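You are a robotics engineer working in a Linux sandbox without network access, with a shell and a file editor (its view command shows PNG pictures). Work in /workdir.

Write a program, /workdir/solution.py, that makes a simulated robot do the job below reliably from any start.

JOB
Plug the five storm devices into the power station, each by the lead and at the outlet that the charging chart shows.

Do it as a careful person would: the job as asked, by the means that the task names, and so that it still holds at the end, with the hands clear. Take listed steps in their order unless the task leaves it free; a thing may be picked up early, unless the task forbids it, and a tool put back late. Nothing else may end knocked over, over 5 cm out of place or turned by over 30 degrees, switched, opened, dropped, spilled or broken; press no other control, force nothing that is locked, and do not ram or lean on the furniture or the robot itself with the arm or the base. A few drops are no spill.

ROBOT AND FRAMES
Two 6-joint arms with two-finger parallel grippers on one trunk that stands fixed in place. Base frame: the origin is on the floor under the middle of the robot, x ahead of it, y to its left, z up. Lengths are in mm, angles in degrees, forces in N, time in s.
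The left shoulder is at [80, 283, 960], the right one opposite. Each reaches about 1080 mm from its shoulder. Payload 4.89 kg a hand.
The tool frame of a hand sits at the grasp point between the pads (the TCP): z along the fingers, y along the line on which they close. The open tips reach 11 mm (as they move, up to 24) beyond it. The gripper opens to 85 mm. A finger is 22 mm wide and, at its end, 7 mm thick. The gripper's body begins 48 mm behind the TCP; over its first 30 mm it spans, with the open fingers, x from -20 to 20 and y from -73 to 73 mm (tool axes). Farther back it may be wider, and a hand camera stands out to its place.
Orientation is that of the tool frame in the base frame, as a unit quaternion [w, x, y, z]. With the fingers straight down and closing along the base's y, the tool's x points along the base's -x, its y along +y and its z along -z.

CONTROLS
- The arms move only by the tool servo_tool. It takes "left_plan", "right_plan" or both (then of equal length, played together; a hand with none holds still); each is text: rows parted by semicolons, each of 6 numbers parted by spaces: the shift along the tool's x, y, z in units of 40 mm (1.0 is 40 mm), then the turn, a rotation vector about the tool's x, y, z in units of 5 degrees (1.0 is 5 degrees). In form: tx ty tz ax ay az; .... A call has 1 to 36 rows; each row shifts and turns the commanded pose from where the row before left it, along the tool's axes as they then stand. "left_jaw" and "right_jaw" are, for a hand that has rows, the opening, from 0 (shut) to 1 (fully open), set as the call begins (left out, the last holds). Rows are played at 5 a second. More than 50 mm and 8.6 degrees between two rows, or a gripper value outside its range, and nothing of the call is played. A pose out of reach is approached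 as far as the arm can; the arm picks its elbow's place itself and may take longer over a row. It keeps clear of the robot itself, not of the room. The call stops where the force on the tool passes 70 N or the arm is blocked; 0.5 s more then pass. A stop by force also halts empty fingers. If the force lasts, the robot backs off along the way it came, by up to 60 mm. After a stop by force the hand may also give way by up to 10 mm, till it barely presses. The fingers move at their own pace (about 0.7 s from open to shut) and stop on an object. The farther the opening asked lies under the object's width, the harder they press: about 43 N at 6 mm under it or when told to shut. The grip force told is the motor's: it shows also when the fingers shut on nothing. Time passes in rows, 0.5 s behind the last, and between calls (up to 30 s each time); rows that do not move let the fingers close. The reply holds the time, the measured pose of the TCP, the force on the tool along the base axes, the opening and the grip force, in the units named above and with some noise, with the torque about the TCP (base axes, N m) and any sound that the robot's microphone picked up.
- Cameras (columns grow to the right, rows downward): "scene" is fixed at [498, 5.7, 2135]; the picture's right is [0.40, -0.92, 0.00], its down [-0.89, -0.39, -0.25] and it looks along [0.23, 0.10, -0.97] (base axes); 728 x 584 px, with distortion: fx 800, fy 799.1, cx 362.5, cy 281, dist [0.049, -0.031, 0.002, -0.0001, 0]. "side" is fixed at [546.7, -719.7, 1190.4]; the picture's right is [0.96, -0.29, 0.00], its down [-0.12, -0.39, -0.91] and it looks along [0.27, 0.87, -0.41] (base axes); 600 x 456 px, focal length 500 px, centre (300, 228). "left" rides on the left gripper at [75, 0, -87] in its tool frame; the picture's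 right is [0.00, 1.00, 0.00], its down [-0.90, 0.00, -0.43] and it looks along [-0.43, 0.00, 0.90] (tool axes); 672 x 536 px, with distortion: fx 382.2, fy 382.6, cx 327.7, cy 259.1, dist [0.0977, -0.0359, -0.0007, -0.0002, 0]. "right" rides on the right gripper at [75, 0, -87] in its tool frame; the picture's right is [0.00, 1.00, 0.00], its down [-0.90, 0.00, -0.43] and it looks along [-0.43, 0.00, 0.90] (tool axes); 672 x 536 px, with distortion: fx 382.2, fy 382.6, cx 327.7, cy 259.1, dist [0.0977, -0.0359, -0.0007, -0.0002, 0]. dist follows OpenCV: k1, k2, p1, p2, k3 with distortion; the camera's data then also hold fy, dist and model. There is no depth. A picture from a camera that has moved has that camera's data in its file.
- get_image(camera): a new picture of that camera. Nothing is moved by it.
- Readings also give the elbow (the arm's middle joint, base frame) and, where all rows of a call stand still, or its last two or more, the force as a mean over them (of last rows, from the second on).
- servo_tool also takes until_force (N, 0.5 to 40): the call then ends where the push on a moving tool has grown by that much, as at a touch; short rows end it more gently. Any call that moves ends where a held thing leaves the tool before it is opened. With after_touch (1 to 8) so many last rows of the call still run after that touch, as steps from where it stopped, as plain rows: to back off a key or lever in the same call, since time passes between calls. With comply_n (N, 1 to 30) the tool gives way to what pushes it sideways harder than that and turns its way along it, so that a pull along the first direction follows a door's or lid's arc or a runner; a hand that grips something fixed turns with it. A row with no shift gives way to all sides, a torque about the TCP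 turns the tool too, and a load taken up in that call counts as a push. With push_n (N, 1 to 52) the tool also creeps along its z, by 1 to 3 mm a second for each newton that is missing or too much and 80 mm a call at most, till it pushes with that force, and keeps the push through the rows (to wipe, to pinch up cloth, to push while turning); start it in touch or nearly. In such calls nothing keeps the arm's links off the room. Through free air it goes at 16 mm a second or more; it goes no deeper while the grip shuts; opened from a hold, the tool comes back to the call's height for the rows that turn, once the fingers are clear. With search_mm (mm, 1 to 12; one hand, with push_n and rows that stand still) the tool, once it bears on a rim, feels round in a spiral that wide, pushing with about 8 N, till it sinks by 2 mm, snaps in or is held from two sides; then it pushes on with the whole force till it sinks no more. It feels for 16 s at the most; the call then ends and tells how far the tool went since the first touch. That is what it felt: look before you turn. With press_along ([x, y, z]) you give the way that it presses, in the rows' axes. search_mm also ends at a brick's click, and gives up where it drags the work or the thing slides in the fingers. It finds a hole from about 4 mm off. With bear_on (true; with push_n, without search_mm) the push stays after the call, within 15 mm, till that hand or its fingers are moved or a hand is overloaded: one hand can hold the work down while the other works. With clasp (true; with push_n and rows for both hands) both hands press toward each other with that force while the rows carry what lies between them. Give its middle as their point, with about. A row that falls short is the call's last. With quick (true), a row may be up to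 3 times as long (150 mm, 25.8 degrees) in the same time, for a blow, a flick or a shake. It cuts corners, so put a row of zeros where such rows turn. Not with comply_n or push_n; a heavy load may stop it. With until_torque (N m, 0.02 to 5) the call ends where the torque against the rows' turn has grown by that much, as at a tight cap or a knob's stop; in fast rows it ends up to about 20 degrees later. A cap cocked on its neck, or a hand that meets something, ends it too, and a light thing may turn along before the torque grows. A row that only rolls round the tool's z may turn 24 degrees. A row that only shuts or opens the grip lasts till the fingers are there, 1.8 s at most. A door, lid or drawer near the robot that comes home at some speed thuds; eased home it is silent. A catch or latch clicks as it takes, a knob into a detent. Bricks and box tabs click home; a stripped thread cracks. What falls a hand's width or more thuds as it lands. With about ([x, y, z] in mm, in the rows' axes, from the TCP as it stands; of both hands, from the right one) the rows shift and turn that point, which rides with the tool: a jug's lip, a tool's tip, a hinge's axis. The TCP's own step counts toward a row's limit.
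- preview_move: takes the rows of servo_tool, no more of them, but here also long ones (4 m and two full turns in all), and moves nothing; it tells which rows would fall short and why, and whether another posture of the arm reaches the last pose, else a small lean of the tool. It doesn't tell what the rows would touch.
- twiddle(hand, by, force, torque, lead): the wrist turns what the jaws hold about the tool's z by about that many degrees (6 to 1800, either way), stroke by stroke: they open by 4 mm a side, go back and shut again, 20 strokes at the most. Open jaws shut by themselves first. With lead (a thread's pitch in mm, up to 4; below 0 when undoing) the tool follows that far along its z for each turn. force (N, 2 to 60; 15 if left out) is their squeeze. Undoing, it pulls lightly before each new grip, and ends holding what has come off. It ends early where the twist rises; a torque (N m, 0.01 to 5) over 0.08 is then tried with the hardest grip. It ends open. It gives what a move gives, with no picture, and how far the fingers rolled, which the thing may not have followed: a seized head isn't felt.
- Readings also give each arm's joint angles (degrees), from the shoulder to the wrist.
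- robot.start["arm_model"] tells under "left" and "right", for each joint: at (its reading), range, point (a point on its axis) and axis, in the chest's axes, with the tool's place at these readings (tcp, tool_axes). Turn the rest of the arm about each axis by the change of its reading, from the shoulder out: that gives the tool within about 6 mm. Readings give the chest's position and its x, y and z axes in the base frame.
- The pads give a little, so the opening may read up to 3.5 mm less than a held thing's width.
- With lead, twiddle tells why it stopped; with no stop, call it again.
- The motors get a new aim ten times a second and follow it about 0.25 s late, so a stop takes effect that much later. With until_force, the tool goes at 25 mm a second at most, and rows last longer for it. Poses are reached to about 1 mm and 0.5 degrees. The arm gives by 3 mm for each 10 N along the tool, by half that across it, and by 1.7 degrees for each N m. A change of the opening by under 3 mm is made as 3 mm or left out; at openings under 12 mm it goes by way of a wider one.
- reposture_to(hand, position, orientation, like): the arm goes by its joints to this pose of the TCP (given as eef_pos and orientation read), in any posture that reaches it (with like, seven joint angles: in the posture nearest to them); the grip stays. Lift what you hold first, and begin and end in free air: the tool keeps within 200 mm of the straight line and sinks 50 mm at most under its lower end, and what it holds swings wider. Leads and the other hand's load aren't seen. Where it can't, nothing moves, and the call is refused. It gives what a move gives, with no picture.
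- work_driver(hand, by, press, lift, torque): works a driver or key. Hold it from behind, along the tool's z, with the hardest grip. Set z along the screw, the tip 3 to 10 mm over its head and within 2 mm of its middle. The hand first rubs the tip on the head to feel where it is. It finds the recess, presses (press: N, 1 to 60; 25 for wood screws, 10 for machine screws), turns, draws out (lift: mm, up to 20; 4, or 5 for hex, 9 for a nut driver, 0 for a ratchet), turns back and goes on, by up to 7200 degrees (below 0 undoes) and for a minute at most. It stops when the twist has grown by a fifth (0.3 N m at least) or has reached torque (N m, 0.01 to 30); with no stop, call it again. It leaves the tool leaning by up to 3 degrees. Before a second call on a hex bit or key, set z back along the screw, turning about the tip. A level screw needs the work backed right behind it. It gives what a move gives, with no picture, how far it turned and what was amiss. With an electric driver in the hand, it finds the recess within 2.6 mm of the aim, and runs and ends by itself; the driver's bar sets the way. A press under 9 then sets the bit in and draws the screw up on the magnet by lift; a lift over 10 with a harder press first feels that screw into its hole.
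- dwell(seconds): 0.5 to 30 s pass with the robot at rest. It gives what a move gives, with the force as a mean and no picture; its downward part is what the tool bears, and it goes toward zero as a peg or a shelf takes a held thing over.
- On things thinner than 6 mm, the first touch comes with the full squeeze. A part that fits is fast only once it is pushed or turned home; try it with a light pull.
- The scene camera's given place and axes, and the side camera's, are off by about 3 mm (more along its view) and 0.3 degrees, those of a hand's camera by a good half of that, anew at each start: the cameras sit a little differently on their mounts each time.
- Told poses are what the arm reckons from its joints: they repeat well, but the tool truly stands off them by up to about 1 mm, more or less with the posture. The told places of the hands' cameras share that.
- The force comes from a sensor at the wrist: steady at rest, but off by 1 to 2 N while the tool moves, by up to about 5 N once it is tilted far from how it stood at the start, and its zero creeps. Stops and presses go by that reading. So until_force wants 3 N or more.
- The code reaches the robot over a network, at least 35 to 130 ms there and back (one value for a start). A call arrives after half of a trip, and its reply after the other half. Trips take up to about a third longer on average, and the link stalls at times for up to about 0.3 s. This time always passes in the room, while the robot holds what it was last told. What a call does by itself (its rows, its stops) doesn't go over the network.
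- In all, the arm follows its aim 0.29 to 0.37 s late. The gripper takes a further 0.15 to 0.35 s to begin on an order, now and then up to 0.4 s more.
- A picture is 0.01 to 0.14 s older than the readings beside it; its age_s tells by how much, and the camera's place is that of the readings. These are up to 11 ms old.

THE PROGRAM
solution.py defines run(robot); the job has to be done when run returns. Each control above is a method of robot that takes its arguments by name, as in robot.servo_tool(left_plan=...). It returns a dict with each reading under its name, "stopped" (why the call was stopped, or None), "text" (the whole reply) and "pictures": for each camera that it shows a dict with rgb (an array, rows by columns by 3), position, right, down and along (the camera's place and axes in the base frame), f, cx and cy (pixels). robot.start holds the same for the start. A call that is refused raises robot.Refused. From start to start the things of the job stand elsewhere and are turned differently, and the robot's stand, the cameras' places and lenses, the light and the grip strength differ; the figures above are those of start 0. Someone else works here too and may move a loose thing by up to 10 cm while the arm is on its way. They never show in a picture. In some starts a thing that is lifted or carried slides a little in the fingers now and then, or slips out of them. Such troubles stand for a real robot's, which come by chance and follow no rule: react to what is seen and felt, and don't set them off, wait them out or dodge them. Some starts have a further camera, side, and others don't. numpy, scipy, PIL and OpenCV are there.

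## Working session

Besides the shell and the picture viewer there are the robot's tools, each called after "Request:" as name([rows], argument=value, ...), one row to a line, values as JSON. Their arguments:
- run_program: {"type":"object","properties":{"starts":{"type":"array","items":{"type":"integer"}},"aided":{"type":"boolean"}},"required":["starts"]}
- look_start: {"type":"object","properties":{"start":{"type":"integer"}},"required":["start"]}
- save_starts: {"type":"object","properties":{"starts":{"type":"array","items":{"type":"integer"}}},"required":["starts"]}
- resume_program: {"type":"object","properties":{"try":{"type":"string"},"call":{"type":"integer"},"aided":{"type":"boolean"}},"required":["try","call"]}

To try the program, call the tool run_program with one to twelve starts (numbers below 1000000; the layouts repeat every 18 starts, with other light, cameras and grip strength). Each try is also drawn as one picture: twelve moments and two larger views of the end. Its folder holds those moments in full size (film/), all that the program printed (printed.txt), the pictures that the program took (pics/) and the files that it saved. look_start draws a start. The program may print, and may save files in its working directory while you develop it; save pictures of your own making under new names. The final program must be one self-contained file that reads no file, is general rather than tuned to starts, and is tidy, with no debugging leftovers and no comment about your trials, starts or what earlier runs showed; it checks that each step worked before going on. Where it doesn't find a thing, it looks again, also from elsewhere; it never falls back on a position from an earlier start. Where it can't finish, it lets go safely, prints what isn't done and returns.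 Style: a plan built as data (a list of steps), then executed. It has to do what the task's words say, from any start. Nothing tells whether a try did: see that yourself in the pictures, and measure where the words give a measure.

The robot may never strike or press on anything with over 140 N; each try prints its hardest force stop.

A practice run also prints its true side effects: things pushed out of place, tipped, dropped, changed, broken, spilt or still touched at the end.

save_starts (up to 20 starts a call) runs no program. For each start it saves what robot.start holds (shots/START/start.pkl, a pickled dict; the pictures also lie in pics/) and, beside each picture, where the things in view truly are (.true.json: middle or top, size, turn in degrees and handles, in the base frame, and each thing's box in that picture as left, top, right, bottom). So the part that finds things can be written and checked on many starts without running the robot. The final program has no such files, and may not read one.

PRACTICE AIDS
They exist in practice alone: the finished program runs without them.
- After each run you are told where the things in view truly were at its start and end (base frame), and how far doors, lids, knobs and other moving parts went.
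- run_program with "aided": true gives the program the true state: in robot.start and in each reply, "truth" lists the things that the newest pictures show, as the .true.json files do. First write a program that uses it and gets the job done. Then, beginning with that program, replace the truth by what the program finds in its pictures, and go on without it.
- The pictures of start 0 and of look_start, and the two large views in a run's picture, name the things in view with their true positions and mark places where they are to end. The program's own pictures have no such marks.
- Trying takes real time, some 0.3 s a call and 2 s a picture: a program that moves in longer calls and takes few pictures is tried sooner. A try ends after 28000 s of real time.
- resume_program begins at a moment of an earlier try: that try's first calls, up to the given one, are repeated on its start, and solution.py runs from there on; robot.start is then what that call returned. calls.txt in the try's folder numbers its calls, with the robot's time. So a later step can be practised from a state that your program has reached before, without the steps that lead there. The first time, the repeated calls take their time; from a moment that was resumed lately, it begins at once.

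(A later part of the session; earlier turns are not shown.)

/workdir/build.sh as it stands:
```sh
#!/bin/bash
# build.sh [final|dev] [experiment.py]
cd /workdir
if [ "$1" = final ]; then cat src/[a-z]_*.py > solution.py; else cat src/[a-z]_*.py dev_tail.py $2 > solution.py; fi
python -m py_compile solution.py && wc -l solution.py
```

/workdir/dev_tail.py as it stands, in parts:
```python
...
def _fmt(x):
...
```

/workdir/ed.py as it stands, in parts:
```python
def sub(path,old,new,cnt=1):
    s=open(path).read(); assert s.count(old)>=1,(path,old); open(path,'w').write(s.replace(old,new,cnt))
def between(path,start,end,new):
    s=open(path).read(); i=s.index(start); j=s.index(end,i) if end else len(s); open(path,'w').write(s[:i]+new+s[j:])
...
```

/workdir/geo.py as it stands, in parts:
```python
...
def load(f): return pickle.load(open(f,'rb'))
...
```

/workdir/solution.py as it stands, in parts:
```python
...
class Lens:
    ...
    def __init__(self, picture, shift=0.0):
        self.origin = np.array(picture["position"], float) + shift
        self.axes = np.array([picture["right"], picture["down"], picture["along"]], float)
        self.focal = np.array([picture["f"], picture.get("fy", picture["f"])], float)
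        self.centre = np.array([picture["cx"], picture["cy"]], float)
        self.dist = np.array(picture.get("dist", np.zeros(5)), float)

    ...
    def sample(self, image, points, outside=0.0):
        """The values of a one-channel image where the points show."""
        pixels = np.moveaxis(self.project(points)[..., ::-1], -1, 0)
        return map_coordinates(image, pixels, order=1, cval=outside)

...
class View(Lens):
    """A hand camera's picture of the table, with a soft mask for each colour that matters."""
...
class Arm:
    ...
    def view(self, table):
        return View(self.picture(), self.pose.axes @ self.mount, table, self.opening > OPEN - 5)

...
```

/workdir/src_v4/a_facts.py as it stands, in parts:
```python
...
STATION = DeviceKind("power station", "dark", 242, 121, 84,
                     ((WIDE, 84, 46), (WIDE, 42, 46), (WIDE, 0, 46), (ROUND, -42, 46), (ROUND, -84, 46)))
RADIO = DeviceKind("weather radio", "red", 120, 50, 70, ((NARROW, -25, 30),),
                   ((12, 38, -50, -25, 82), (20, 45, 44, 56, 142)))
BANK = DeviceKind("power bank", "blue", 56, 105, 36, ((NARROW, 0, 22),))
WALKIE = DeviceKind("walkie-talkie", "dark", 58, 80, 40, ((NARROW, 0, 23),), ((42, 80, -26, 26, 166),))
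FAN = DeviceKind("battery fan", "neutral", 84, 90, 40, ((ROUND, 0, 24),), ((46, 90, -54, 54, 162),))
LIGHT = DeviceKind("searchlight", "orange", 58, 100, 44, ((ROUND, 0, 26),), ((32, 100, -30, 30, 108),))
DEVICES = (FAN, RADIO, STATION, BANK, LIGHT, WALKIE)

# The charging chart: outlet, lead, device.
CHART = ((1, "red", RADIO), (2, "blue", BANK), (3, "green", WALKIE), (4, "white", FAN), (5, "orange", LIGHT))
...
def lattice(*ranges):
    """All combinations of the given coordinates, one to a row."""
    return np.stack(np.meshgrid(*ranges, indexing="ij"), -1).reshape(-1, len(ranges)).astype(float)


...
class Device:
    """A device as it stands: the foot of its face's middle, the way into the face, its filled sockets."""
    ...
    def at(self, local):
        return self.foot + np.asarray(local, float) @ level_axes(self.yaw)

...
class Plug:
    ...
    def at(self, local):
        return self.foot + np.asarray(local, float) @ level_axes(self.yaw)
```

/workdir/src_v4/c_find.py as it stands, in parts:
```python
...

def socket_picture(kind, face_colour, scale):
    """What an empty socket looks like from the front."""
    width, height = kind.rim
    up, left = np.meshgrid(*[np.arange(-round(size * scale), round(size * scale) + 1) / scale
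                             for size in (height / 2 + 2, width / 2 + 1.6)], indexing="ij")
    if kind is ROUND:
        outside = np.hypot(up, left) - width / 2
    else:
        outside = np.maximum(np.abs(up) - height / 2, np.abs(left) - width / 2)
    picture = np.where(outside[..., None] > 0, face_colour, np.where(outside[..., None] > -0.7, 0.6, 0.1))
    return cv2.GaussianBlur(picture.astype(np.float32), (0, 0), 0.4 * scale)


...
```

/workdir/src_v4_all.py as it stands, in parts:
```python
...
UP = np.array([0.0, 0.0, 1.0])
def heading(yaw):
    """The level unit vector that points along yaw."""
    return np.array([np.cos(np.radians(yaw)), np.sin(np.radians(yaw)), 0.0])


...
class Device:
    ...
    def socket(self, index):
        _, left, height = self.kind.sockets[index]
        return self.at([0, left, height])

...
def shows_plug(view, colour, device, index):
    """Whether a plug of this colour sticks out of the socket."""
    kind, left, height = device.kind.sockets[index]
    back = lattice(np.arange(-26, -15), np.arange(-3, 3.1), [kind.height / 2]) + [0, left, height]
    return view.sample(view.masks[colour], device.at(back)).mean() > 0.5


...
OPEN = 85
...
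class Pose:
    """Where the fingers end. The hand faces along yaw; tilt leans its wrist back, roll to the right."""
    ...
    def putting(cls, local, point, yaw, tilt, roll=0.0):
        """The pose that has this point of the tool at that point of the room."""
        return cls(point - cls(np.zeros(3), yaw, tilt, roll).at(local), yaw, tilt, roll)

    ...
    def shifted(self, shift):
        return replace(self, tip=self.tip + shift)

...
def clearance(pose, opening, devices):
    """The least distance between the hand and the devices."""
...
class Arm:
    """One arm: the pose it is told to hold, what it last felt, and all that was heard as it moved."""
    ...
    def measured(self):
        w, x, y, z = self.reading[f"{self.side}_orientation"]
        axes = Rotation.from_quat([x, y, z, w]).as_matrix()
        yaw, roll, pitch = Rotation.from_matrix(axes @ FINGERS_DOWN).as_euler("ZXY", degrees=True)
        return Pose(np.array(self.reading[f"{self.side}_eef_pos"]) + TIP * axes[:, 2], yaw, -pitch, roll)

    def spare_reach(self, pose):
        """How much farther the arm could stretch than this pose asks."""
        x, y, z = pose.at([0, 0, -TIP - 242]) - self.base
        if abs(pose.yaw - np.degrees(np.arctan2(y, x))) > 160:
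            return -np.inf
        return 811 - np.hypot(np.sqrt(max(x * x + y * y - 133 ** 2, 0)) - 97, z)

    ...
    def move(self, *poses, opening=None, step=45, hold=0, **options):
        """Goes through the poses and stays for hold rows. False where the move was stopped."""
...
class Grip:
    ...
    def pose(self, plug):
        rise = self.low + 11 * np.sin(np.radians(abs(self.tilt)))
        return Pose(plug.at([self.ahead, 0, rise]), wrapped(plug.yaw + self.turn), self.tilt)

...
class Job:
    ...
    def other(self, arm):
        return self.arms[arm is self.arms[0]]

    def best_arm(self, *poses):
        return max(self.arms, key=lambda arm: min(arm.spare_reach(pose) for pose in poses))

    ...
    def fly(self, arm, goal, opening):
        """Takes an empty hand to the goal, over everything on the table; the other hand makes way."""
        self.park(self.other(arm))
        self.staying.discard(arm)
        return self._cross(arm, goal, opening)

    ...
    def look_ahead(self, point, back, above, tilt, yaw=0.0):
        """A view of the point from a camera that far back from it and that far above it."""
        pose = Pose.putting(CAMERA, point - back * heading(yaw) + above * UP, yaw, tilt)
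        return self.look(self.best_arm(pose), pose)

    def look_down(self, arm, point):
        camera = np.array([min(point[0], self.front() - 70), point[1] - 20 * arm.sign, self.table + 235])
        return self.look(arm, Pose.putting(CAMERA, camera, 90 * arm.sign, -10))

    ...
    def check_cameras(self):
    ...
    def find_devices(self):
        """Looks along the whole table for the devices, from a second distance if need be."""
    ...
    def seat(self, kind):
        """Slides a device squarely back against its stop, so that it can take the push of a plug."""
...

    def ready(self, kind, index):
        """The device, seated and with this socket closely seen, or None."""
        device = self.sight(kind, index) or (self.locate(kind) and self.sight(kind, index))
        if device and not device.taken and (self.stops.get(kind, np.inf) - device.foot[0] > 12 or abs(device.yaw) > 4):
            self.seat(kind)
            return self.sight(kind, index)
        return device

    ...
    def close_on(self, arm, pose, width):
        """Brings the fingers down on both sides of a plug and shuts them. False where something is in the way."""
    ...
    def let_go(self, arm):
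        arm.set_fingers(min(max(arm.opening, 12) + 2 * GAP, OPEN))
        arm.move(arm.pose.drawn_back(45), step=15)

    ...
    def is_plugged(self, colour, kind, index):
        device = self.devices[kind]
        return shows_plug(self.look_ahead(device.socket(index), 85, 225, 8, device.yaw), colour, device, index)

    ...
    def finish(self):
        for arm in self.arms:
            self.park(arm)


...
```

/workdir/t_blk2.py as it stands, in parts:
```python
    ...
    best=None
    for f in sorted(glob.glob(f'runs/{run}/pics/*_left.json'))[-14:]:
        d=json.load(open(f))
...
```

View /workdir/v/a.png

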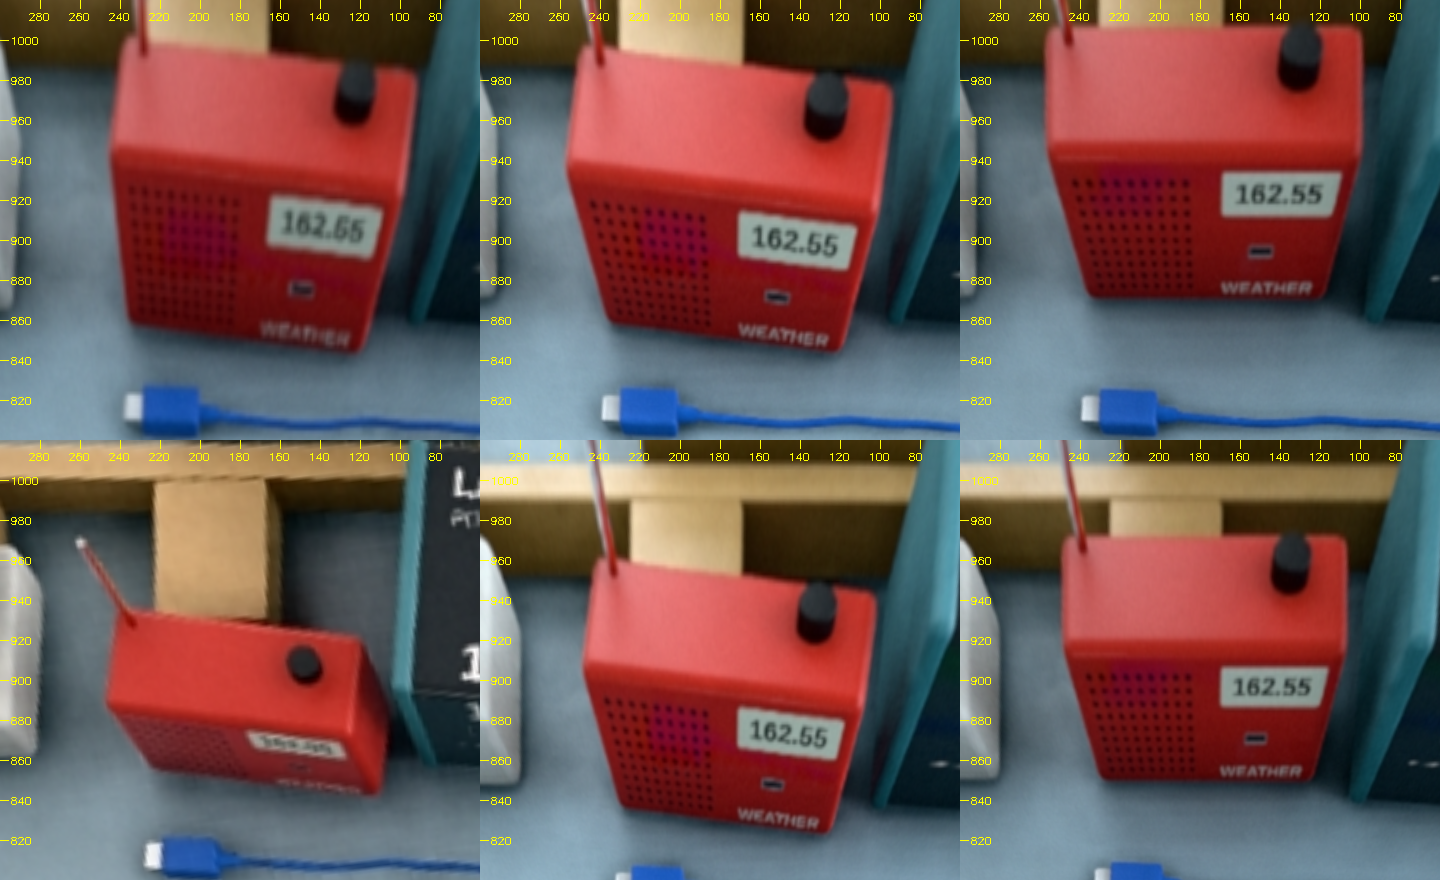

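```bash
cd /workdir && cat ed.py && python - <<'EOF'
from ed import *
import re
s=open('src/a_facts.py').read()
s=s.replace('''DEVICES = (FAN, RADIO, STATION, BANK, LIGHT, WALKIE)
''','''DEVICES = (FAN, RADIO, STATION, BANK, LIGHT, WALKIE)
STOP_WIDTH, STOP_HEIGHT = 56, 27        # the wooden block behind the radio
''')
open('src/a_facts.py','w').write(s)
s=open('src/c_find.py').read()
s=s.replace('''def socket_picture(kind''','''def find_stop(view, device):
    """Where the middle of the block behind a seated device lies, to the left of the device's own; or None."""
    lefts = np.arange(-110, 111)
    band = device.at(lattice(device.kind.depth + np.arange(36, 60, 2), lefts, [STOP_HEIGHT]))
    woodiness = view.sample((view.rgb @ np.float32([1, 1, -1])) * view.free, band).reshape(-1, len(lefts)).mean(0)
    middles = np.arange(-70, 70.1, 0.5)

    def beside_edge(side, offset):
        return np.interp(middles[:, None] + side * (STOP_WIDTH / 2 + offset * np.arange(1, 6)), lefts, woodiness)

    steps = np.array([(beside_edge(side, -1) - beside_edge(side, 1)).mean(1) for side in (1, -1)])
    best = np.argmax(steps.sum(0))
    return middles[best] if steps[:, best].min() > 0.15 else None


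def socket_picture(kind''')
open('src/c_find.py','w').write(s)
EOF
./build.sh final; cat > t_blk3.py <<'EOF'
import json,sys,glob,os,cv2,numpy as np,pickle
import solution as S
def pic(f):
    d=json.load(open(f)); d['rgb']=cv2.imread(f[:-5]+'.png')[...,::-1].copy(); return d
src=open('src/c_find.py').read()
i=src.index('def find_stop'); j=src.index('def socket_picture')
exec(src[i:j].replace('return middles[best] if steps[:, best].min() > 0.15 else None','return middles[best],steps[:,best].round(2)'),S.__dict__)
for run in sorted(glob.glob('runs/0[2-6]*_*'),key=lambda r:int(r.split('start')[1])%18):
    best=None
    for f in sorted(glob.glob(f'{run}/pics/*_left.json'))[-16:]:
        d=json.load(open(f)); p=d['position']
        if (abs(p[0]-785)<8 or abs(p[0]-835)<8) and abs(p[2]-995.7)<3 and p[1]>100 and abs(d['right'][1])>0.98: best=f; pos=p
    if best is None: continue
    v=S.View(pic(best),0.0,740.7,True)
    dev=S.Device(S.RADIO,np.array([pos[0]+85,pos[1]+25,740.7]),0)
    m,st=S.find_stop(v,dev)
    print(int(run.split('start')[1])%18,os.path.basename(run),'margin',3-m,st,end=' | ')
EOF
python t_blk3.py
```

```text
def sub(path,old,new,cnt=1):
    s=open(path).read(); assert s.count(old)>=1,(path,old); open(path,'w').write(s.replace(old,new,cnt))
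def between(path,start,end,new):
    s=open(path).read(); i=s.index(start); j=s.index(end,i) if end else len(s); open(path,'w').write(s[:i]+new+s[j:])
A,B,C,D,G,J=('/workdir/src/'+n for n in ('a_facts.py','b_view.py','c_find.py','d_arm.py','e_grip.py','f_job.py'))
1412 solution.py
0 063_start90 margin -4.0 [0.64 0.71] | 0 039_start72 margin -4.0 [0.72 0.75] | 1 063_start91 margin 4.0 [0.63 0.68] | 1 039_start73 margin 5.0 [0.75 0.74] | 2 039_start74 margin -16.0 [0.77 0.72] | 3 063_start93 margin 4.0 [0.71 0.75] | 3 039_start75 margin 5.0 [0.73 0.73] | 4 039_start76 margin 12.0 [0.68 0.61] | 4 063_start94 margin 9.0 [0.75 0.69] | 5 063_start95 margin 4.0 [0.63 0.64] | 5 039_start77 margin 3.0 [0.76 0.79] | 5 040_start31415 margin 5.0 [0.65 0.73] | 6 039_start78 margin 4.0 [0.66 0.63] | 6 040_start2346 margin 3.0 [0.69 0.7 ] | 6 063_start96 margin 6.0 [0.66 0.65] | 7 063_start97 margin 0.0 [0.57 0.6 ] | 7 039_start79 margin 1.0 [0.66 0.64] | 7 035_start43 margin 3.0 [0.7  0.69] | 7 060_start43 margin 2.0 [0.72 0.72] | 7 054_start43 margin 2.0 [0.72 0.71] | 8 063_start98 margin 3.0 [0.68 0.68] | 8 039_start80 margin 9.0 [0.56 0.5 ] | 9 055_start63 margin -10.0 [0.69 0.7 ] | 9 063_start99 margin -6.0 [0.72 0.72] | 9 039_start81 margin -7.0 [0.67 0.69] | 10 039_start82 margin 2.0 [0.7  0.63] | 11 039_start83 margin 8.0 [0.61 0.65] | 11 040_start999983 margin 7.0 [0.74 0.65] | 11 040_start1001 margin 10.0 [0.67 0.63] | 12 063_start102 margin 6.0 [0.73 0.74] | 12 057_start84 margin 7.0 [0.68 0.62] | 12 040_start84 margin 8.0 [0.66 0.57] | 13 040_start85 margin 5.0 [0.59 0.59] | 14 040_start86 margin 0.0 [0.7  0.79] | 14 063_start104 margin -4.0 [0.7  0.73] | 15 040_start87 margin -15.0 [0.65 0.62] | 16 040_start88 margin 2.0 [0.65 0.66] | 17 040_start89 margin -7.0 [0.75 0.73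] | 17 040_start77777 margin -8.0 [0.67 0.67] | 17 040_start250001 margin -5.0 [0.57 0.57] | 
```

```bash
cd /workdir && python - <<'EOF'
from ed import *
sub(C,'min() > 0.15 else None','min() > 0.25 else None')
sub(J,'''    def ready(self, kind, index):''','''    def slide_aside(self, device, distance):
        """Draws a device that far to the left, under the fingertips."""
        start = Pose.putting([11, 0, 0], device.at([device.kind.depth / 2, 8, device.kind.height]), 0, 15)
        arm = self.best_arm(start)
        self.fly(arm, start.shifted(40 * UP), 0)
        if not arm.move(start.shifted(8 * UP), start.shifted(-6 * UP), step=3, until_force=4):
            arm.move(arm.pose, hold=2, push_n=10)
            arm.move(arm.pose.shifted(distance * heading(90)), step=2, push_n=10)
        arm.move(arm.pose.shifted(40 * UP), step=15)

    def back_socket(self, kind):
        """Sees to it that the stop stands behind the device's socket: a push beside it would turn the device."""
        for tries_left in range(3, -1, -1):
            device = self.devices[kind]
            stop = find_stop(self.look_over(device, 0), device)
            if stop is None:
                return False
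            overhang = stop - STOP_WIDTH / 2 - kind.sockets[0][1]
            if overhang < 0 or not tries_left:
                return overhang < 0
            self.slide_aside(device, overhang + 8)
            if not self.seat(kind):
                return False

    def ready(self, kind, index):''')
sub(J,'''    def look_down(self, arm, point):''','''    def look_over(self, device, index):
        """A view of the socket from above, with what stands behind the device."""
        return self.look_ahead(device.socket(index), 85, 225, 8, device.yaw)

    def look_down(self, arm, point):''')
sub(J,'''shows_plug(self.look_ahead(device.socket(index), 85, 225, 8, device.yaw), colour, device, index)''','''shows_plug(self.look_over(device, index), colour, device, index)''')
EOF
cat > ex/e12.py <<'EOF'
def experiment(robot):
    job=Job(robot); job.check_cameras(); job.table=740.7; job.find_devices()
    _fs=find_stop
    def fs(v,d):
        r=_fs(v,d); print('stop',r,_fmt(d)); return r
    globals()['find_stop']=fs
    _mv=Arm.move
    def mv(self,*p,**k):
        r=_mv(self,*p,**k)
        if _sys._getframe(1).f_code.co_name=='slide_aside': print('   mv',k,r,self.measured().tip,self.force)
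        return r
    Arm.move=mv
    _l=Job.locate
    def l(self,k):
        r=_l(self,k); print('  locate',_fmt(r)); return r
    Job.locate=l
    print(job.seat(STATION),job.seat(RADIO),job.back_socket(RADIO))
    job.finish()
EOF
./build.sh dev ex/e12.py
```

```text
1543 solution.py
```

Request:
run_program(starts=[92,87,89,81], aided=false)

```text
start 92: the program ran to its end; ended at 185 s after 99 calls; force stops 0; side effects: none; picture: runs/064_start92/film.png
truly, at the start (base frame, mm): red lead middle [752.0, 116.0, 742.0]; red wide plug middle [795.0, -119.0, 747.0], turned -175.0 degrees; red narrow plug middle [704.0, 351.0, 745.0], turned 10.0 degrees; blue lead middle [803.0, -60.0, 742.0]; blue wide plug middle [813.0, 212.0, 745.0], turned -2.0 degrees; blue narrow plug middle [772.0, -326.0, 746.0], turned 159.0 degrees; green lead middle [780.0, -218.0, 742.0]; green wide plug middle [780.0, 81.0, 748.0], turned -7.0 degrees; green narrow plug middle [815.0, -515.0, 745.0], turned -175.0 degrees; white lead middle [703.0, -13.0, 743.0]; white round plug middle [637.0, -305.0, 746.0], turned 166.0 degrees; white round plug middle [759.0, 279.0, 746.0], turned -1.0 degrees; orange lead middle [656.0, -182.0, 742.0]; orange round plug middle [628.0, 37.0, 746.0], turned 8.0 degrees; orange round plug middle [690.0, -399.0, 746.0], turned -179.0 degrees
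truly, at the end (base frame, mm): red lead middle [752.0, 116.0, 742.0]; red wide plug middle [795.0, -119.0, 747.0], turned -175.0 degrees; red narrow plug middle [704.0, 351.0, 745.0], turned 10.0 degrees; blue lead middle [803.0, -60.0, 742.0]; blue wide plug middle [813.0, 212.0, 745.0], turned -2.0 degrees; blue narrow plug middle [772.0, -326.0, 746.0], turned 159.0 degrees; green lead middle [780.0, -218.0, 742.0]; green wide plug middle [780.0, 81.0, 748.0], turned -7.0 degrees; green narrow plug middle [815.0, -515.0, 745.0], turned -175.0 degrees; white lead middle [703.0, -13.0, 743.0]; white round plug middle [637.0, -305.0, 746.0], turned 166.0 degrees; white round plug middle [759.0, 279.0, 746.0], turned -1.0 degrees; orange lead middle [656.0, -182.0, 742.0]; orange round plug middle [628.0, 37.0, 746.0], turned 8.0 degrees; orange round plug middle [690.0, -399.0, 746.0], turned -179.0 degrees; walkie-talkie middle [886.0, -400.0, 823.0], turned -101.0 degrees
  locate <power station [853.7 -29.9] -4.7>
  locate <power station [872.9 -32.2] -0.5>
  locate <weather radio [850.9 176. ] -7.9>
  locate <weather radio [870.7 174.6] -0.8>
stop 22.0 <weather radio [870.7 174.6] -0.8>
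   mv {'step': 3, 'until_force': 4} False [906.1 181.3 813.2] [ 0.8 -0.4 -0.2]
   mv {'hold': 2, 'push_n': 10} True [906.6 181.3 813. ] [-8.1  0.9 11.4]
   mv {'step': 2, 'push_n': 10} True [907.2 204.7 813.2] [-1.4 -8.8 10.1]
   mv {'step': 15} True [908.  208.2 847.2] [ 0.7 -0.6 -1. ]
  locate <weather radio [870.5 177.8] -1.2>
  locate <weather radio [870.6 177.6] -0.8>
stop 19.0 <weather radio [870.6 177.6] -0.8>
   mv {'step': 3, 'until_force': 4} False [905.8 184.8 813. ] [ 0.7 -0.6 -0.1]
   mv {'hold': 2, 'push_n': 10} True [905.8 184.8 812.9] [-7.9  0.4 10.1]
   mv {'step': 2, 'push_n': 10} True [906.8 203.9 813. ] [-4.4 -8.4  9.9]
   mv {'step': 15} True [907.3 208.2 847.7] [ 0.1 -0.8 -1.3]
  locate <weather radio [870.1 181.2] -1.7>
  locate <weather radio [870.7 180.9] -1.0>
stop 16.0 <weather radio [870.7 180.9] -1.0>
   mv {'step': 3, 'until_force': 4} False [906.3 189.3 813. ] [-0.6 -0.9  0.3]
   mv {'hold': 2, 'push_n': 10} True [906.5 189.2 812.9] [-8.2 -0.3  8.9]
   mv {'step': 2, 'push_n': 10} True [907.2 205.4 813.8] [-2.  -9.8  9.9]
   mv {'step': 15} True [907.6 209.2 847.7] [ 0.4 -1.  -0.4]
  locate <weather radio [870. 183.] -1.9>
  locate <weather radio [870.4 183.1] -1.3>
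stop 14.0 <weather radio [870.4 183.1] -1.3>
True True False
connected  {} t 185.0 pics 21 wall 179

start 87: the program ran to its end; ended at 186 s after 100 calls; force stops 0; side effects: none; picture: runs/064_start87/film.png
truly, at the start (base frame, mm): red lead middle [843.0, 299.0, 742.0]; red wide plug middle [832.0, 58.0, 745.0], turned 178.0 degrees; red narrow plug middle [853.0, 539.0, 745.0], turned -2.0 degrees; blue lead middle [870.0, 59.0, 742.0]; blue wide plug middle [872.0, 330.0, 745.0], turned 0.0 degrees; blue narrow plug middle [870.0, -211.0, 745.0], turned 180.0 degrees; green lead middle [803.0, 88.0, 742.0]; green wide plug middle [797.0, 389.0, 745.0], turned 1.0 degrees; green narrow plug middle [812.0, -212.0, 745.0], turned -179.0 degrees; white lead middle [705.0, 146.0, 743.0]; white round plug middle [678.0, -153.0, 746.0], turned 173.0 degrees; white round plug middle [749.0, 442.0, 746.0], turned -7.0 degrees; orange lead middle [741.0, 90.0, 742.0]; orange round plug middle [705.0, 308.0, 746.0], turned 4.0 degrees; orange round plug middle [774.0, -129.0, 746.0], turned -171.0 degrees; weather radio middle [928.0, 327.0, 810.0], turned -85.0 degrees
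truly, at the end (base frame, mm): red lead middle [843.0, 299.0, 742.0]; red wide plug middle [832.0, 58.0, 745.0], turned 178.0 degrees; red narrow plug middle [853.0, 539.0, 745.0], turned -2.0 degrees; blue lead middle [870.0, 59.0, 742.0]; blue wide plug middle [872.0, 330.0, 745.0], turned 0.0 degrees; blue narrow plug middle [870.0, -211.0, 745.0], turned 180.0 degrees; green lead middle [803.0, 88.0, 742.0]; green wide plug middle [797.0, 389.0, 745.0], turned 1.0 degrees; green narrow plug middle [812.0, -212.0, 745.0], turned -179.0 degrees; white lead middle [705.0, 146.0, 743.0]; white round plug middle [678.0, -153.0, 746.0], turned 173.0 degrees; white round plug middle [749.0, 442.0, 746.0], turned -7.0 degrees; orange lead middle [741.0, 90.0, 742.0]; orange round plug middle [705.0, 308.0, 746.0], turned 4.0 degrees; orange round plug middle [774.0, -129.0, 746.0], turned -171.0 degrees
  locate <power station [898.3 125.1] -3.6>
  locate <power station [923.5 121.7] 0.4>
  locate <weather radio [904.7 323.9] 4.7>
  locate <weather radio [922.3 325.5] -0.7>
stop 20.0 <weather radio [922.3 325.5] -0.7>
   mv {'step': 3, 'until_force': 4} False [958.6 333.2 813.6] [ 0.  -0.7  0.8]
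   mv {'hold': 2, 'push_n': 10} True [958.6 333.2 813.4] [-4.5 -1.1  9.1]
   mv {'step': 2, 'push_n': 10} True [959.  354.4 813.3] [-2.1 -7.1 11.1]
   mv {'step': 15} True [959.3 357.9 847.4] [ 0.5 -0.3 -0.1]
  locate <weather radio [922.4 327.3] -0.5>
  locate <weather radio [922.7 327. ] -0.2>
stop 18.0 <weather radio [922.7 327. ] -0.2>
   mv {'step': 3, 'until_force': 4} False [958.3 335.4 813.3] [-0.3 -0.3  1.3]
   mv {'hold': 2, 'push_n': 10} True [959.2 335.4 813.2] [-6.7  0.7  8.3]
   mv {'step': 2, 'push_n': 10} True [959.5 353.9 813.1] [-3.  -7.9  8.9]
   mv {'step': 15} True [959.6 357.9 848.3] [ 0.  -0.4 -0.5]
  locate <weather radio [921.9 328.6] -1.2>
  locate <weather radio [922.2 328.5] -0.0>
stop 16.0 <weather radio [922.2 328.5] -0.0>
   mv {'step': 3, 'until_force': 4} False [957.7 336.8 813.2] [ 0.1 -0.6  0.7]
   mv {'hold': 2, 'push_n': 10} True [957.7 336.8 813.1] [-4.4 -1.6  8.6]
   mv {'step': 2, 'push_n': 10} True [958.6 353.4 813.4] [-4.3 -9.3 11. ]
   mv {'step': 15} True [959.3 357.7 847.4] [-0.2 -0.7 -0.6]
  locate <weather radio [922.4 329.6] -0.9>
  locate <weather radio [922.4 329.9] -0.3>
stop 15.0 <weather radio [922.4 329.9] -0.3>
True True False
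connected  {} t 186.3 pics 21 wall 177

start 89: the program ran to its end; ended at 178 s after 100 calls; force stops 0; side effects: none; picture: runs/064_start89/film.png
truly, at the start (base frame, mm): red lead middle [788.0, 144.0, 742.0]; red wide plug middle [785.0, -98.0, 745.0], turned 179.0 degrees; red narrow plug middle [792.0, 384.0, 745.0], turned -1.0 degrees; blue lead middle [813.0, -107.0, 742.0]; blue wide plug middle [815.0, 165.0, 745.0], turned 0.0 degrees; blue narrow plug middle [811.0, -377.0, 745.0], turned 180.0 degrees; green lead middle [721.0, -146.0, 742.0]; green wide plug middle [684.0, 153.0, 745.0], turned 7.0 degrees; green narrow plug middle [759.0, -444.0, 745.0], turned -173.0 degrees; white lead middle [739.0, 147.0, 742.0]; white round plug middle [729.0, -155.0, 746.0], turned -178.0 degrees; white round plug middle [756.0, 448.0, 746.0], turned -3.0 degrees; orange lead middle [665.0, -209.0, 742.0]; orange round plug middle [670.0, 13.0, 746.0], turned -1.0 degrees; orange round plug middle [661.0, -431.0, 746.0], turned 179.0 degrees
truly, at the end (base frame, mm): red lead middle [788.0, 144.0, 742.0]; red wide plug middle [785.0, -98.0, 745.0], turned 179.0 degrees; red narrow plug middle [792.0, 384.0, 745.0], turned -1.0 degrees; blue lead middle [813.0, -107.0, 742.0]; blue wide plug middle [815.0, 165.0, 745.0], turned 0.0 degrees; blue narrow plug middle [811.0, -377.0, 745.0], turned 180.0 degrees; green lead middle [721.0, -146.0, 742.0]; green wide plug middle [684.0, 153.0, 745.0], turned 7.0 degrees; green narrow plug middle [759.0, -444.0, 745.0], turned -173.0 degrees; white lead middle [739.0, 147.0, 742.0]; white round plug middle [729.0, -155.0, 746.0], turned -178.0 degrees; white round plug middle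 [756.0, 448.0, 746.0], turned -3.0 degrees; orange lead middle [665.0, -209.0, 742.0]; orange round plug middle [670.0, 13.0, 746.0], turned -1.0 degrees; orange round plug middle [661.0, -431.0, 746.0], turned 179.0 degrees; walkie-talkie middle [887.0, -368.0, 823.0], turned -101.0 degrees
  locate <power station [852.1 -15.8] -2.6>
  locate <power station [872.6 -16.7] -0.0>
  locate <weather radio [857.2 184.7] -0.0>
  locate <weather radio [872.6 185.2] -0.4>
stop 10.0 <weather radio [872.6 185.2] -0.4>
   mv {'step': 3, 'until_force': 4} False [908.1 193.3 814.2] [0.5 0.2 1.4]
   mv {'hold': 2, 'push_n': 10} True [908.8 193.  813.9] [-4.5  2.  10. ]
   mv {'step': 2, 'push_n': 10} True [909.  203.7 814. ] [-1.2 -8.   9.8]
   mv {'step': 15} True [909.4 208.  848.5] [0.2 0.3 0.5]
  locate <weather radio [872.2 192. ] -0.6>
  locate <weather radio [872.6 192.5] -0.6>
stop 4.0 <weather radio [872.6 192.5] -0.6>
   mv {'step': 3, 'until_force': 4} False [907.8 199.9 814. ] [0.4 0.  1.5]
   mv {'hold': 2, 'push_n': 10} True [908.3 199.8 813.9] [-4.8  1.9  9.8]
   mv {'step': 2, 'push_n': 10} True [908.7 205.5 814.1] [-2.9 -6.8  8.8]
   mv {'step': 15} True [909.2 208.8 849.1] [ 0.   0.1 -0.1]
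  locate <weather radio [872.2 192. ] -0.4>
  locate <weather radio [872.3 192.6] -0.4>
stop 3.0 <weather radio [872.3 192.6] -0.4>
   mv {'step': 3, 'until_force': 4} False [907.1 200.7 814.2] [0.1 0.7 1.1]
   mv {'hold': 2, 'push_n': 10} True [907.8 200.5 814.1] [-4.9  2.3 10. ]
   mv {'step': 2, 'push_n': 10} True [908.7 204.4 814. ] [-2.6 -7.   9.5]
   mv {'step': 15} True [909.1 208.1 848.5] [0.2 0.3 0.3]
  locate <weather radio [872.4 193.2] -0.6>
  locate <weather radio [872.7 192.9] -0.6>
stop 3.0 <weather radio [872.7 192.9] -0.6>
True True False
connected  {} t 178.1 pics 21 wall 165

start 81: the program ran to its end; ended at 189 s after 99 calls; force stops 0; side effects: none; picture: runs/064_start81/film.png
truly, at the start (base frame, mm): red lead middle [815.0, 150.0, 742.0]; red wide plug middle [769.0, -80.0, 746.0], turned 151.0 degrees; red narrow plug middle [834.0, 388.0, 745.0], turned -7.0 degrees; blue lead middle [770.0, -54.0, 743.0]; blue wide plug middle [834.0, 209.0, 746.0], turned -12.0 degrees; blue narrow plug middle [723.0, -318.0, 745.0], turned 168.0 degrees; green lead middle [802.0, -194.0, 742.0]; green wide plug middle [771.0, 105.0, 745.0], turned 0.0 degrees; green narrow plug middle [836.0, -493.0, 745.0], turned -174.0 degrees; white lead middle [706.0, 126.0, 742.0]; white round plug middle [718.0, -176.0, 746.0], turned -178.0 degrees; white round plug middle [695.0, 428.0, 746.0], turned 2.0 degrees; orange lead middle [646.0, -134.0, 742.0]; orange round plug middle [613.0, 85.0, 746.0], turned 9.0 degrees; orange round plug middle [680.0, -353.0, 746.0], turned -171.0 degrees; searchlight middle [899.0, -286.0, 794.0], turned -80.0 degrees
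truly, at the end (base frame, mm): red lead middle [815.0, 150.0, 742.0]; red wide plug middle [769.0, -80.0, 746.0], turned 151.0 degrees; red narrow plug middle [834.0, 388.0, 745.0], turned -7.0 degrees; blue lead middle [770.0, -54.0, 743.0]; blue wide plug middle [834.0, 209.0, 746.0], turned -12.0 degrees; blue narrow plug middle [723.0, -318.0, 745.0], turned 168.0 degrees; green lead middle [802.0, -194.0, 742.0]; green wide plug middle [771.0, 105.0, 745.0], turned 0.0 degrees; green narrow plug middle [836.0, -493.0, 745.0], turned -174.0 degrees; white lead middle [706.0, 126.0, 742.0]; white round plug middle [718.0, -176.0, 746.0], turned -178.0 degrees; white round plug middle [695.0, 428.0, 746.0], turned 2.0 degrees; orange lead middle [646.0, -134.0, 742.0]; orange round plug middle [613.0, 85.0, 746.0], turned 9.0 degrees; orange round plug middle [680.0, -353.0, 746.0], turned -171.0 degrees
  locate <power station [857.9 -30.9] -3.4>
  locate <power station [872.7 -33.5] -0.0>
  locate <weather radio [854.2 180.3] -0.3>
  locate <weather radio [872.2 180.9] -0.7>
stop 14.0 <weather radio [872.2 180.9] -0.7>
   mv {'step': 3, 'until_force': 4} False [907.5 188.8 812.8] [0.3 0.5 0.3]
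   mv {'hold': 2, 'push_n': 10} True [907.4 188.7 812.7] [-5.9  1.   8.6]
   mv {'step': 2, 'push_n': 10} True [908.2 202.7 813.1] [-2.6 -9.  10.2]
   mv {'step': 15} True [909.3 207.3 846.9] [ 0.6 -0.5 -0.7]
  locate <weather radio [872.3 182. ] -1.3>
  locate <weather radio [872.2 181.4] -1.8>
stop 15.0 <weather radio [872.2 181.4] -1.8>
   mv {'step': 3, 'until_force': 4} False [908.2 188.8 812.7] [0.2 0.3 0. ]
   mv {'hold': 2, 'push_n': 10} True [907.9 188.7 812.7] [-6.   1.2  8.8]
   mv {'step': 2, 'push_n': 10} True [908.3 203.5 813.2] [-2.5 -9.  10.5]
   mv {'step': 15} True [909.2 208.3 847.2] [ 0.6  0.3 -0.3]
  locate <weather radio [872.  183.5] -1.2>
  locate <weather radio [872.5 183.7] -1.2>
stop 12.0 <weather radio [872.5 183.7] -1.2>
   mv {'step': 3, 'until_force': 4} False [907.8 191.3 812.8] [ 0.5 -0.1  0.7]
   mv {'hold': 2, 'push_n': 10} True [908.1 191.4 812.8] [-5.8  1.1 10.6]
   mv {'step': 2, 'push_n': 10} True [908.4 203.5 812.9] [-0.7 -7.4  8.5]
   mv {'step': 15} True [909.3 208.3 847.6] [ 1.   0.2 -0.9]
  locate <weather radio [872.1 186.7] -0.7>
  locate <weather radio [871.9 186.3] -1.2>
stop 9.0 <weather radio [871.9 186.3] -1.2>
True True False
connected  {} t 189.1 pics 21 wall 176
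```

```bash
cd /workdir && python - <<'EOF'
from ed import *
between(J,'    def slide_aside(','    def back_socket(','''    def slide_aside(self, device, distance):
        """Takes a shallow device from above, by its face and back, and moves it that far to the left."""
        kind = device.kind
        start = Pose(device.at([kind.depth / 2 - 1, -8, kind.height - 24]), device.yaw + 90)
        end = start.shifted(distance * heading(90))
        arm, others = self.best_arm(start, end), [other for other in self.devices.values() if other.kind is not kind]
        if min(min(arm.spare_reach(pose), clearance(pose, OPEN, others) - 3) for pose in (start, end)) < 0:
            return False
        held = self.close_on(arm, start, kind.depth + 4) and abs(arm.opening - kind.depth) < 5
        moved = held and arm.move(end, step=3, until_force=20)
        self.let_go(arm)
        return moved

''')
sub(J,'''            self.slide_aside(device, overhang + 8)
            if not self.seat(kind):
                return False
''','''            self.slide_aside(device, overhang + 8)
            if not self.seat(kind):
                return False
''')
EOF
sed -i "s/print('   mv',k,r,self.measured().tip,self.force)/print('   mv',k,r,self.measured().tip,self.force,self.opening)/; s/co_name=='slide_aside'/co_name in ('slide_aside','close_on','set_fingers')/" ex/e12.py; ./build.sh dev ex/e12.py
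```

```text
1546 solution.py
```

Request:
run_program(starts=[92,87,81], aided=false)

```text
start 92: the program ran to its end; ended at 126 s after 64 calls; force stops 0; side effects: none; picture: runs/065_start92/film.png
truly, at the start (base frame, mm): red lead middle [752.0, 116.0, 742.0]; red wide plug middle [795.0, -119.0, 747.0], turned -175.0 degrees; red narrow plug middle [704.0, 351.0, 745.0], turned 10.0 degrees; blue lead middle [803.0, -60.0, 742.0]; blue wide plug middle [813.0, 212.0, 745.0], turned -2.0 degrees; blue narrow plug middle [772.0, -326.0, 746.0], turned 159.0 degrees; green lead middle [780.0, -218.0, 742.0]; green wide plug middle [780.0, 81.0, 748.0], turned -7.0 degrees; green narrow plug middle [815.0, -515.0, 745.0], turned -175.0 degrees; white lead middle [703.0, -13.0, 743.0]; white round plug middle [637.0, -305.0, 746.0], turned 166.0 degrees; white round plug middle [759.0, 279.0, 746.0], turned -1.0 degrees; orange lead middle [656.0, -182.0, 742.0]; orange round plug middle [628.0, 37.0, 746.0], turned 8.0 degrees; orange round plug middle [690.0, -399.0, 746.0], turned -179.0 degrees
truly, at the end (base frame, mm): red lead middle [752.0, 116.0, 742.0]; red wide plug middle [795.0, -119.0, 747.0], turned -175.0 degrees; red narrow plug middle [704.0, 351.0, 745.0], turned 10.0 degrees; blue lead middle [803.0, -60.0, 742.0]; blue wide plug middle [813.0, 212.0, 745.0], turned -2.0 degrees; blue narrow plug middle [772.0, -326.0, 746.0], turned 159.0 degrees; green lead middle [780.0, -218.0, 742.0]; green wide plug middle [780.0, 81.0, 748.0], turned -7.0 degrees; green narrow plug middle [815.0, -515.0, 745.0], turned -175.0 degrees; white lead middle [703.0, -13.0, 743.0]; white round plug middle [637.0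, -305.0, 746.0], turned 166.0 degrees; white round plug middle [759.0, 279.0, 746.0], turned -1.0 degrees; orange lead middle [656.0, -182.0, 742.0]; orange round plug middle [628.0, 37.0, 746.0], turned 8.0 degrees; orange round plug middle [690.0, -399.0, 746.0], turned -179.0 degrees; walkie-talkie middle [886.0, -400.0, 823.0], turned -101.0 degrees
  locate <power station [853.7 -29.6] -4.3>
  locate <power station [873.4 -31.5] -0.1>
  locate <weather radio [850.9 175.8] -8.0>
  locate <weather radio [870.4 174.5] -0.6>
stop 22.0 <weather radio [870.4 174.5] -0.6>
   mv {'opening': 62, 'hold': 5} True [894.3 166.4 832. ] [-0.7 -0.8  0.2] 62.1
   mv {'step': 5, 'hold': 1} True [894.8 166.8 786.9] [ 0.6 -0.4  0.3] 62.1
   mv {'opening': 0, 'hold': 5} True [894.7 166.7 787.3] [ 3.2 -1.9  2.1] 50.1
   mv {'hold': 1} True [894.4 166.8 787.2] [ 1.1 -0.9  2.6] 50.1
   mv {'step': 3, 'until_force': 20} True [894.2 192.9 786.9] [ 0.2 -1.6  0.8] 50.1
   mv {'opening': 58.1, 'hold': 5} True [894.6 193.2 787. ] [ 0.1 -1.3  0. ] 58.8
  locate <weather radio [869.1 201. ] -1.3>
  locate <weather radio [870.3 201. ] -0.7>
stop -4.0 <weather radio [870.3 201. ] -0.7>
True True True
connected  {} t 126.1 pics 15 wall 125

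start 87: the program ran to its end; ended at 128 s after 67 calls; force stops 0; side effects: none; picture: runs/065_start87/film.png
truly, at the start (base frame, mm): red lead middle [843.0, 299.0, 742.0]; red wide plug middle [832.0, 58.0, 745.0], turned 178.0 degrees; red narrow plug middle [853.0, 539.0, 745.0], turned -2.0 degrees; blue lead middle [870.0, 59.0, 742.0]; blue wide plug middle [872.0, 330.0, 745.0], turned 0.0 degrees; blue narrow plug middle [870.0, -211.0, 745.0], turned 180.0 degrees; green lead middle [803.0, 88.0, 742.0]; green wide plug middle [797.0, 389.0, 745.0], turned 1.0 degrees; green narrow plug middle [812.0, -212.0, 745.0], turned -179.0 degrees; white lead middle [705.0, 146.0, 743.0]; white round plug middle [678.0, -153.0, 746.0], turned 173.0 degrees; white round plug middle [749.0, 442.0, 746.0], turned -7.0 degrees; orange lead middle [741.0, 90.0, 742.0]; orange round plug middle [705.0, 308.0, 746.0], turned 4.0 degrees; orange round plug middle [774.0, -129.0, 746.0], turned -171.0 degrees; weather radio middle [928.0, 327.0, 810.0], turned -85.0 degrees
truly, at the end (base frame, mm): red lead middle [843.0, 299.0, 742.0]; red wide plug middle [832.0, 58.0, 745.0], turned 178.0 degrees; red narrow plug middle [853.0, 539.0, 745.0], turned -2.0 degrees; blue lead middle [870.0, 59.0, 742.0]; blue wide plug middle [872.0, 330.0, 745.0], turned 0.0 degrees; blue narrow plug middle [870.0, -211.0, 745.0], turned 180.0 degrees; green lead middle [803.0, 88.0, 742.0]; green wide plug middle [797.0, 389.0, 745.0], turned 1.0 degrees; green narrow plug middle [812.0, -212.0, 745.0], turned -179.0 degrees; white lead middle [705.0, 146.0, 743.0]; white round plug middle [678.0, -153.0, 746.0], turned 173.0 degrees; white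 round plug middle [749.0, 442.0, 746.0], turned -7.0 degrees; orange lead middle [741.0, 90.0, 742.0]; orange round plug middle [705.0, 308.0, 746.0], turned 4.0 degrees; orange round plug middle [774.0, -129.0, 746.0], turned -171.0 degrees
  locate <power station [898.3 125.3] -3.4>
  locate <power station [923.4 122.9] 0.0>
  locate <weather radio [904.6 324.1] 4.6>
  locate <weather radio [922.4 326.1] -0.4>
stop 19.0 <weather radio [922.4 326.1] -0.4>
   mv {'opening': 62, 'hold': 5} True [946.9 317.7 831.4] [-0.8  0.2 -0.1] 62.4
   mv {'step': 5, 'hold': 1} True [946.5 317.9 787. ] [-0.6  0.   0.3] 62.4
   mv {'opening': 0, 'hold': 5} True [945.9 318.  786.8] [-2.  -0.1  0.6] 49.9
   mv {'hold': 1} True [946.  318.  786.8] [-2.1  0.1  1. ] 49.9
   mv {'step': 3, 'until_force': 20} True [946.  342.1 786.7] [-1.2 -2.5  0. ] 49.9
   mv {'opening': 57.9, 'hold': 5} True [946.  342.2 786.7] [-0.7 -0.7  0.2] 57.6
  locate <weather radio [922.  350.8] -0.7>
  locate <weather radio [922.5 350.2] -0.0>
stop -5.0 <weather radio [922.5 350.2] -0.0>
True True True
connected  {} t 127.6 pics 15 wall 120

start 81: the program ran to its end; ended at 131 s after 66 calls; force stops 0; side effects: none; picture: runs/065_start81/film.png
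truly, at the start (base frame, mm): red lead middle [815.0, 150.0, 742.0]; red wide plug middle [769.0, -80.0, 746.0], turned 151.0 degrees; red narrow plug middle [834.0, 388.0, 745.0], turned -7.0 degrees; blue lead middle [770.0, -54.0, 743.0]; blue wide plug middle [834.0, 209.0, 746.0], turned -12.0 degrees; blue narrow plug middle [723.0, -318.0, 745.0], turned 168.0 degrees; green lead middle [802.0, -194.0, 742.0]; green wide plug middle [771.0, 105.0, 745.0], turned 0.0 degrees; green narrow plug middle [836.0, -493.0, 745.0], turned -174.0 degrees; white lead middle [706.0, 126.0, 742.0]; white round plug middle [718.0, -176.0, 746.0], turned -178.0 degrees; white round plug middle [695.0, 428.0, 746.0], turned 2.0 degrees; orange lead middle [646.0, -134.0, 742.0]; orange round plug middle [613.0, 85.0, 746.0], turned 9.0 degrees; orange round plug middle [680.0, -353.0, 746.0], turned -171.0 degrees; searchlight middle [899.0, -286.0, 794.0], turned -80.0 degrees
truly, at the end (base frame, mm): red lead middle [815.0, 150.0, 742.0]; red wide plug middle [769.0, -80.0, 746.0], turned 151.0 degrees; red narrow plug middle [834.0, 388.0, 745.0], turned -7.0 degrees; blue lead middle [770.0, -54.0, 743.0]; blue wide plug middle [834.0, 209.0, 746.0], turned -12.0 degrees; blue narrow plug middle [723.0, -318.0, 745.0], turned 168.0 degrees; green lead middle [802.0, -194.0, 742.0]; green wide plug middle [771.0, 105.0, 745.0], turned 0.0 degrees; green narrow plug middle [836.0, -493.0, 745.0], turned -174.0 degrees; white lead middle [706.0, 126.0, 742.0]; white round plug middle [718.0, -176.0, 746.0], turned -178.0 degrees; white round plug middle [695.0, 428.0, 746.0], turned 2.0 degrees; orange lead middle [646.0, -134.0, 742.0]; orange round plug middle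 [613.0, 85.0, 746.0], turned 9.0 degrees; orange round plug middle [680.0, -353.0, 746.0], turned -171.0 degrees
  locate <power station [857.9 -30.3] -3.6>
  locate <power station [872.1 -32.8] -0.1>
  locate <weather radio [853.9 180.4] -0.3>
  locate <weather radio [872.  180.8] -1.1>
stop 15.0 <weather radio [872.  180.8] -1.1>
   mv {'opening': 62, 'hold': 5} True [896.1 172.5 831.8] [ 0.1 -0.1  0. ] 62.0
   mv {'step': 5, 'hold': 1} True [896.6 172.2 786.3] [ 0.2  0.9 -0.1] 62.0
   mv {'opening': 0, 'hold': 5} True [895.6 172.2 786.6] [-0.3  0.7  0.4] 50.4
   mv {'hold': 1} True [895.7 172.2 786.6] [0.1 1.4 0.4] 50.4
   mv {'step': 3, 'until_force': 20} True [895.5 192.4 786.6] [ 1.3 -1.2  0.5] 50.0
   mv {'opening': 58.0, 'hold': 5} True [895.5 192.5 786.6] [ 1.3 -0.3  0. ] 57.6
  locate <weather radio [871.6 201.6] -1.7>
  locate <weather radio [871.9 201.2] -1.1>
stop -5.0 <weather radio [871.9 201.2] -1.1>
True True True
connected  {} t 130.8 pics 15 wall 127
```

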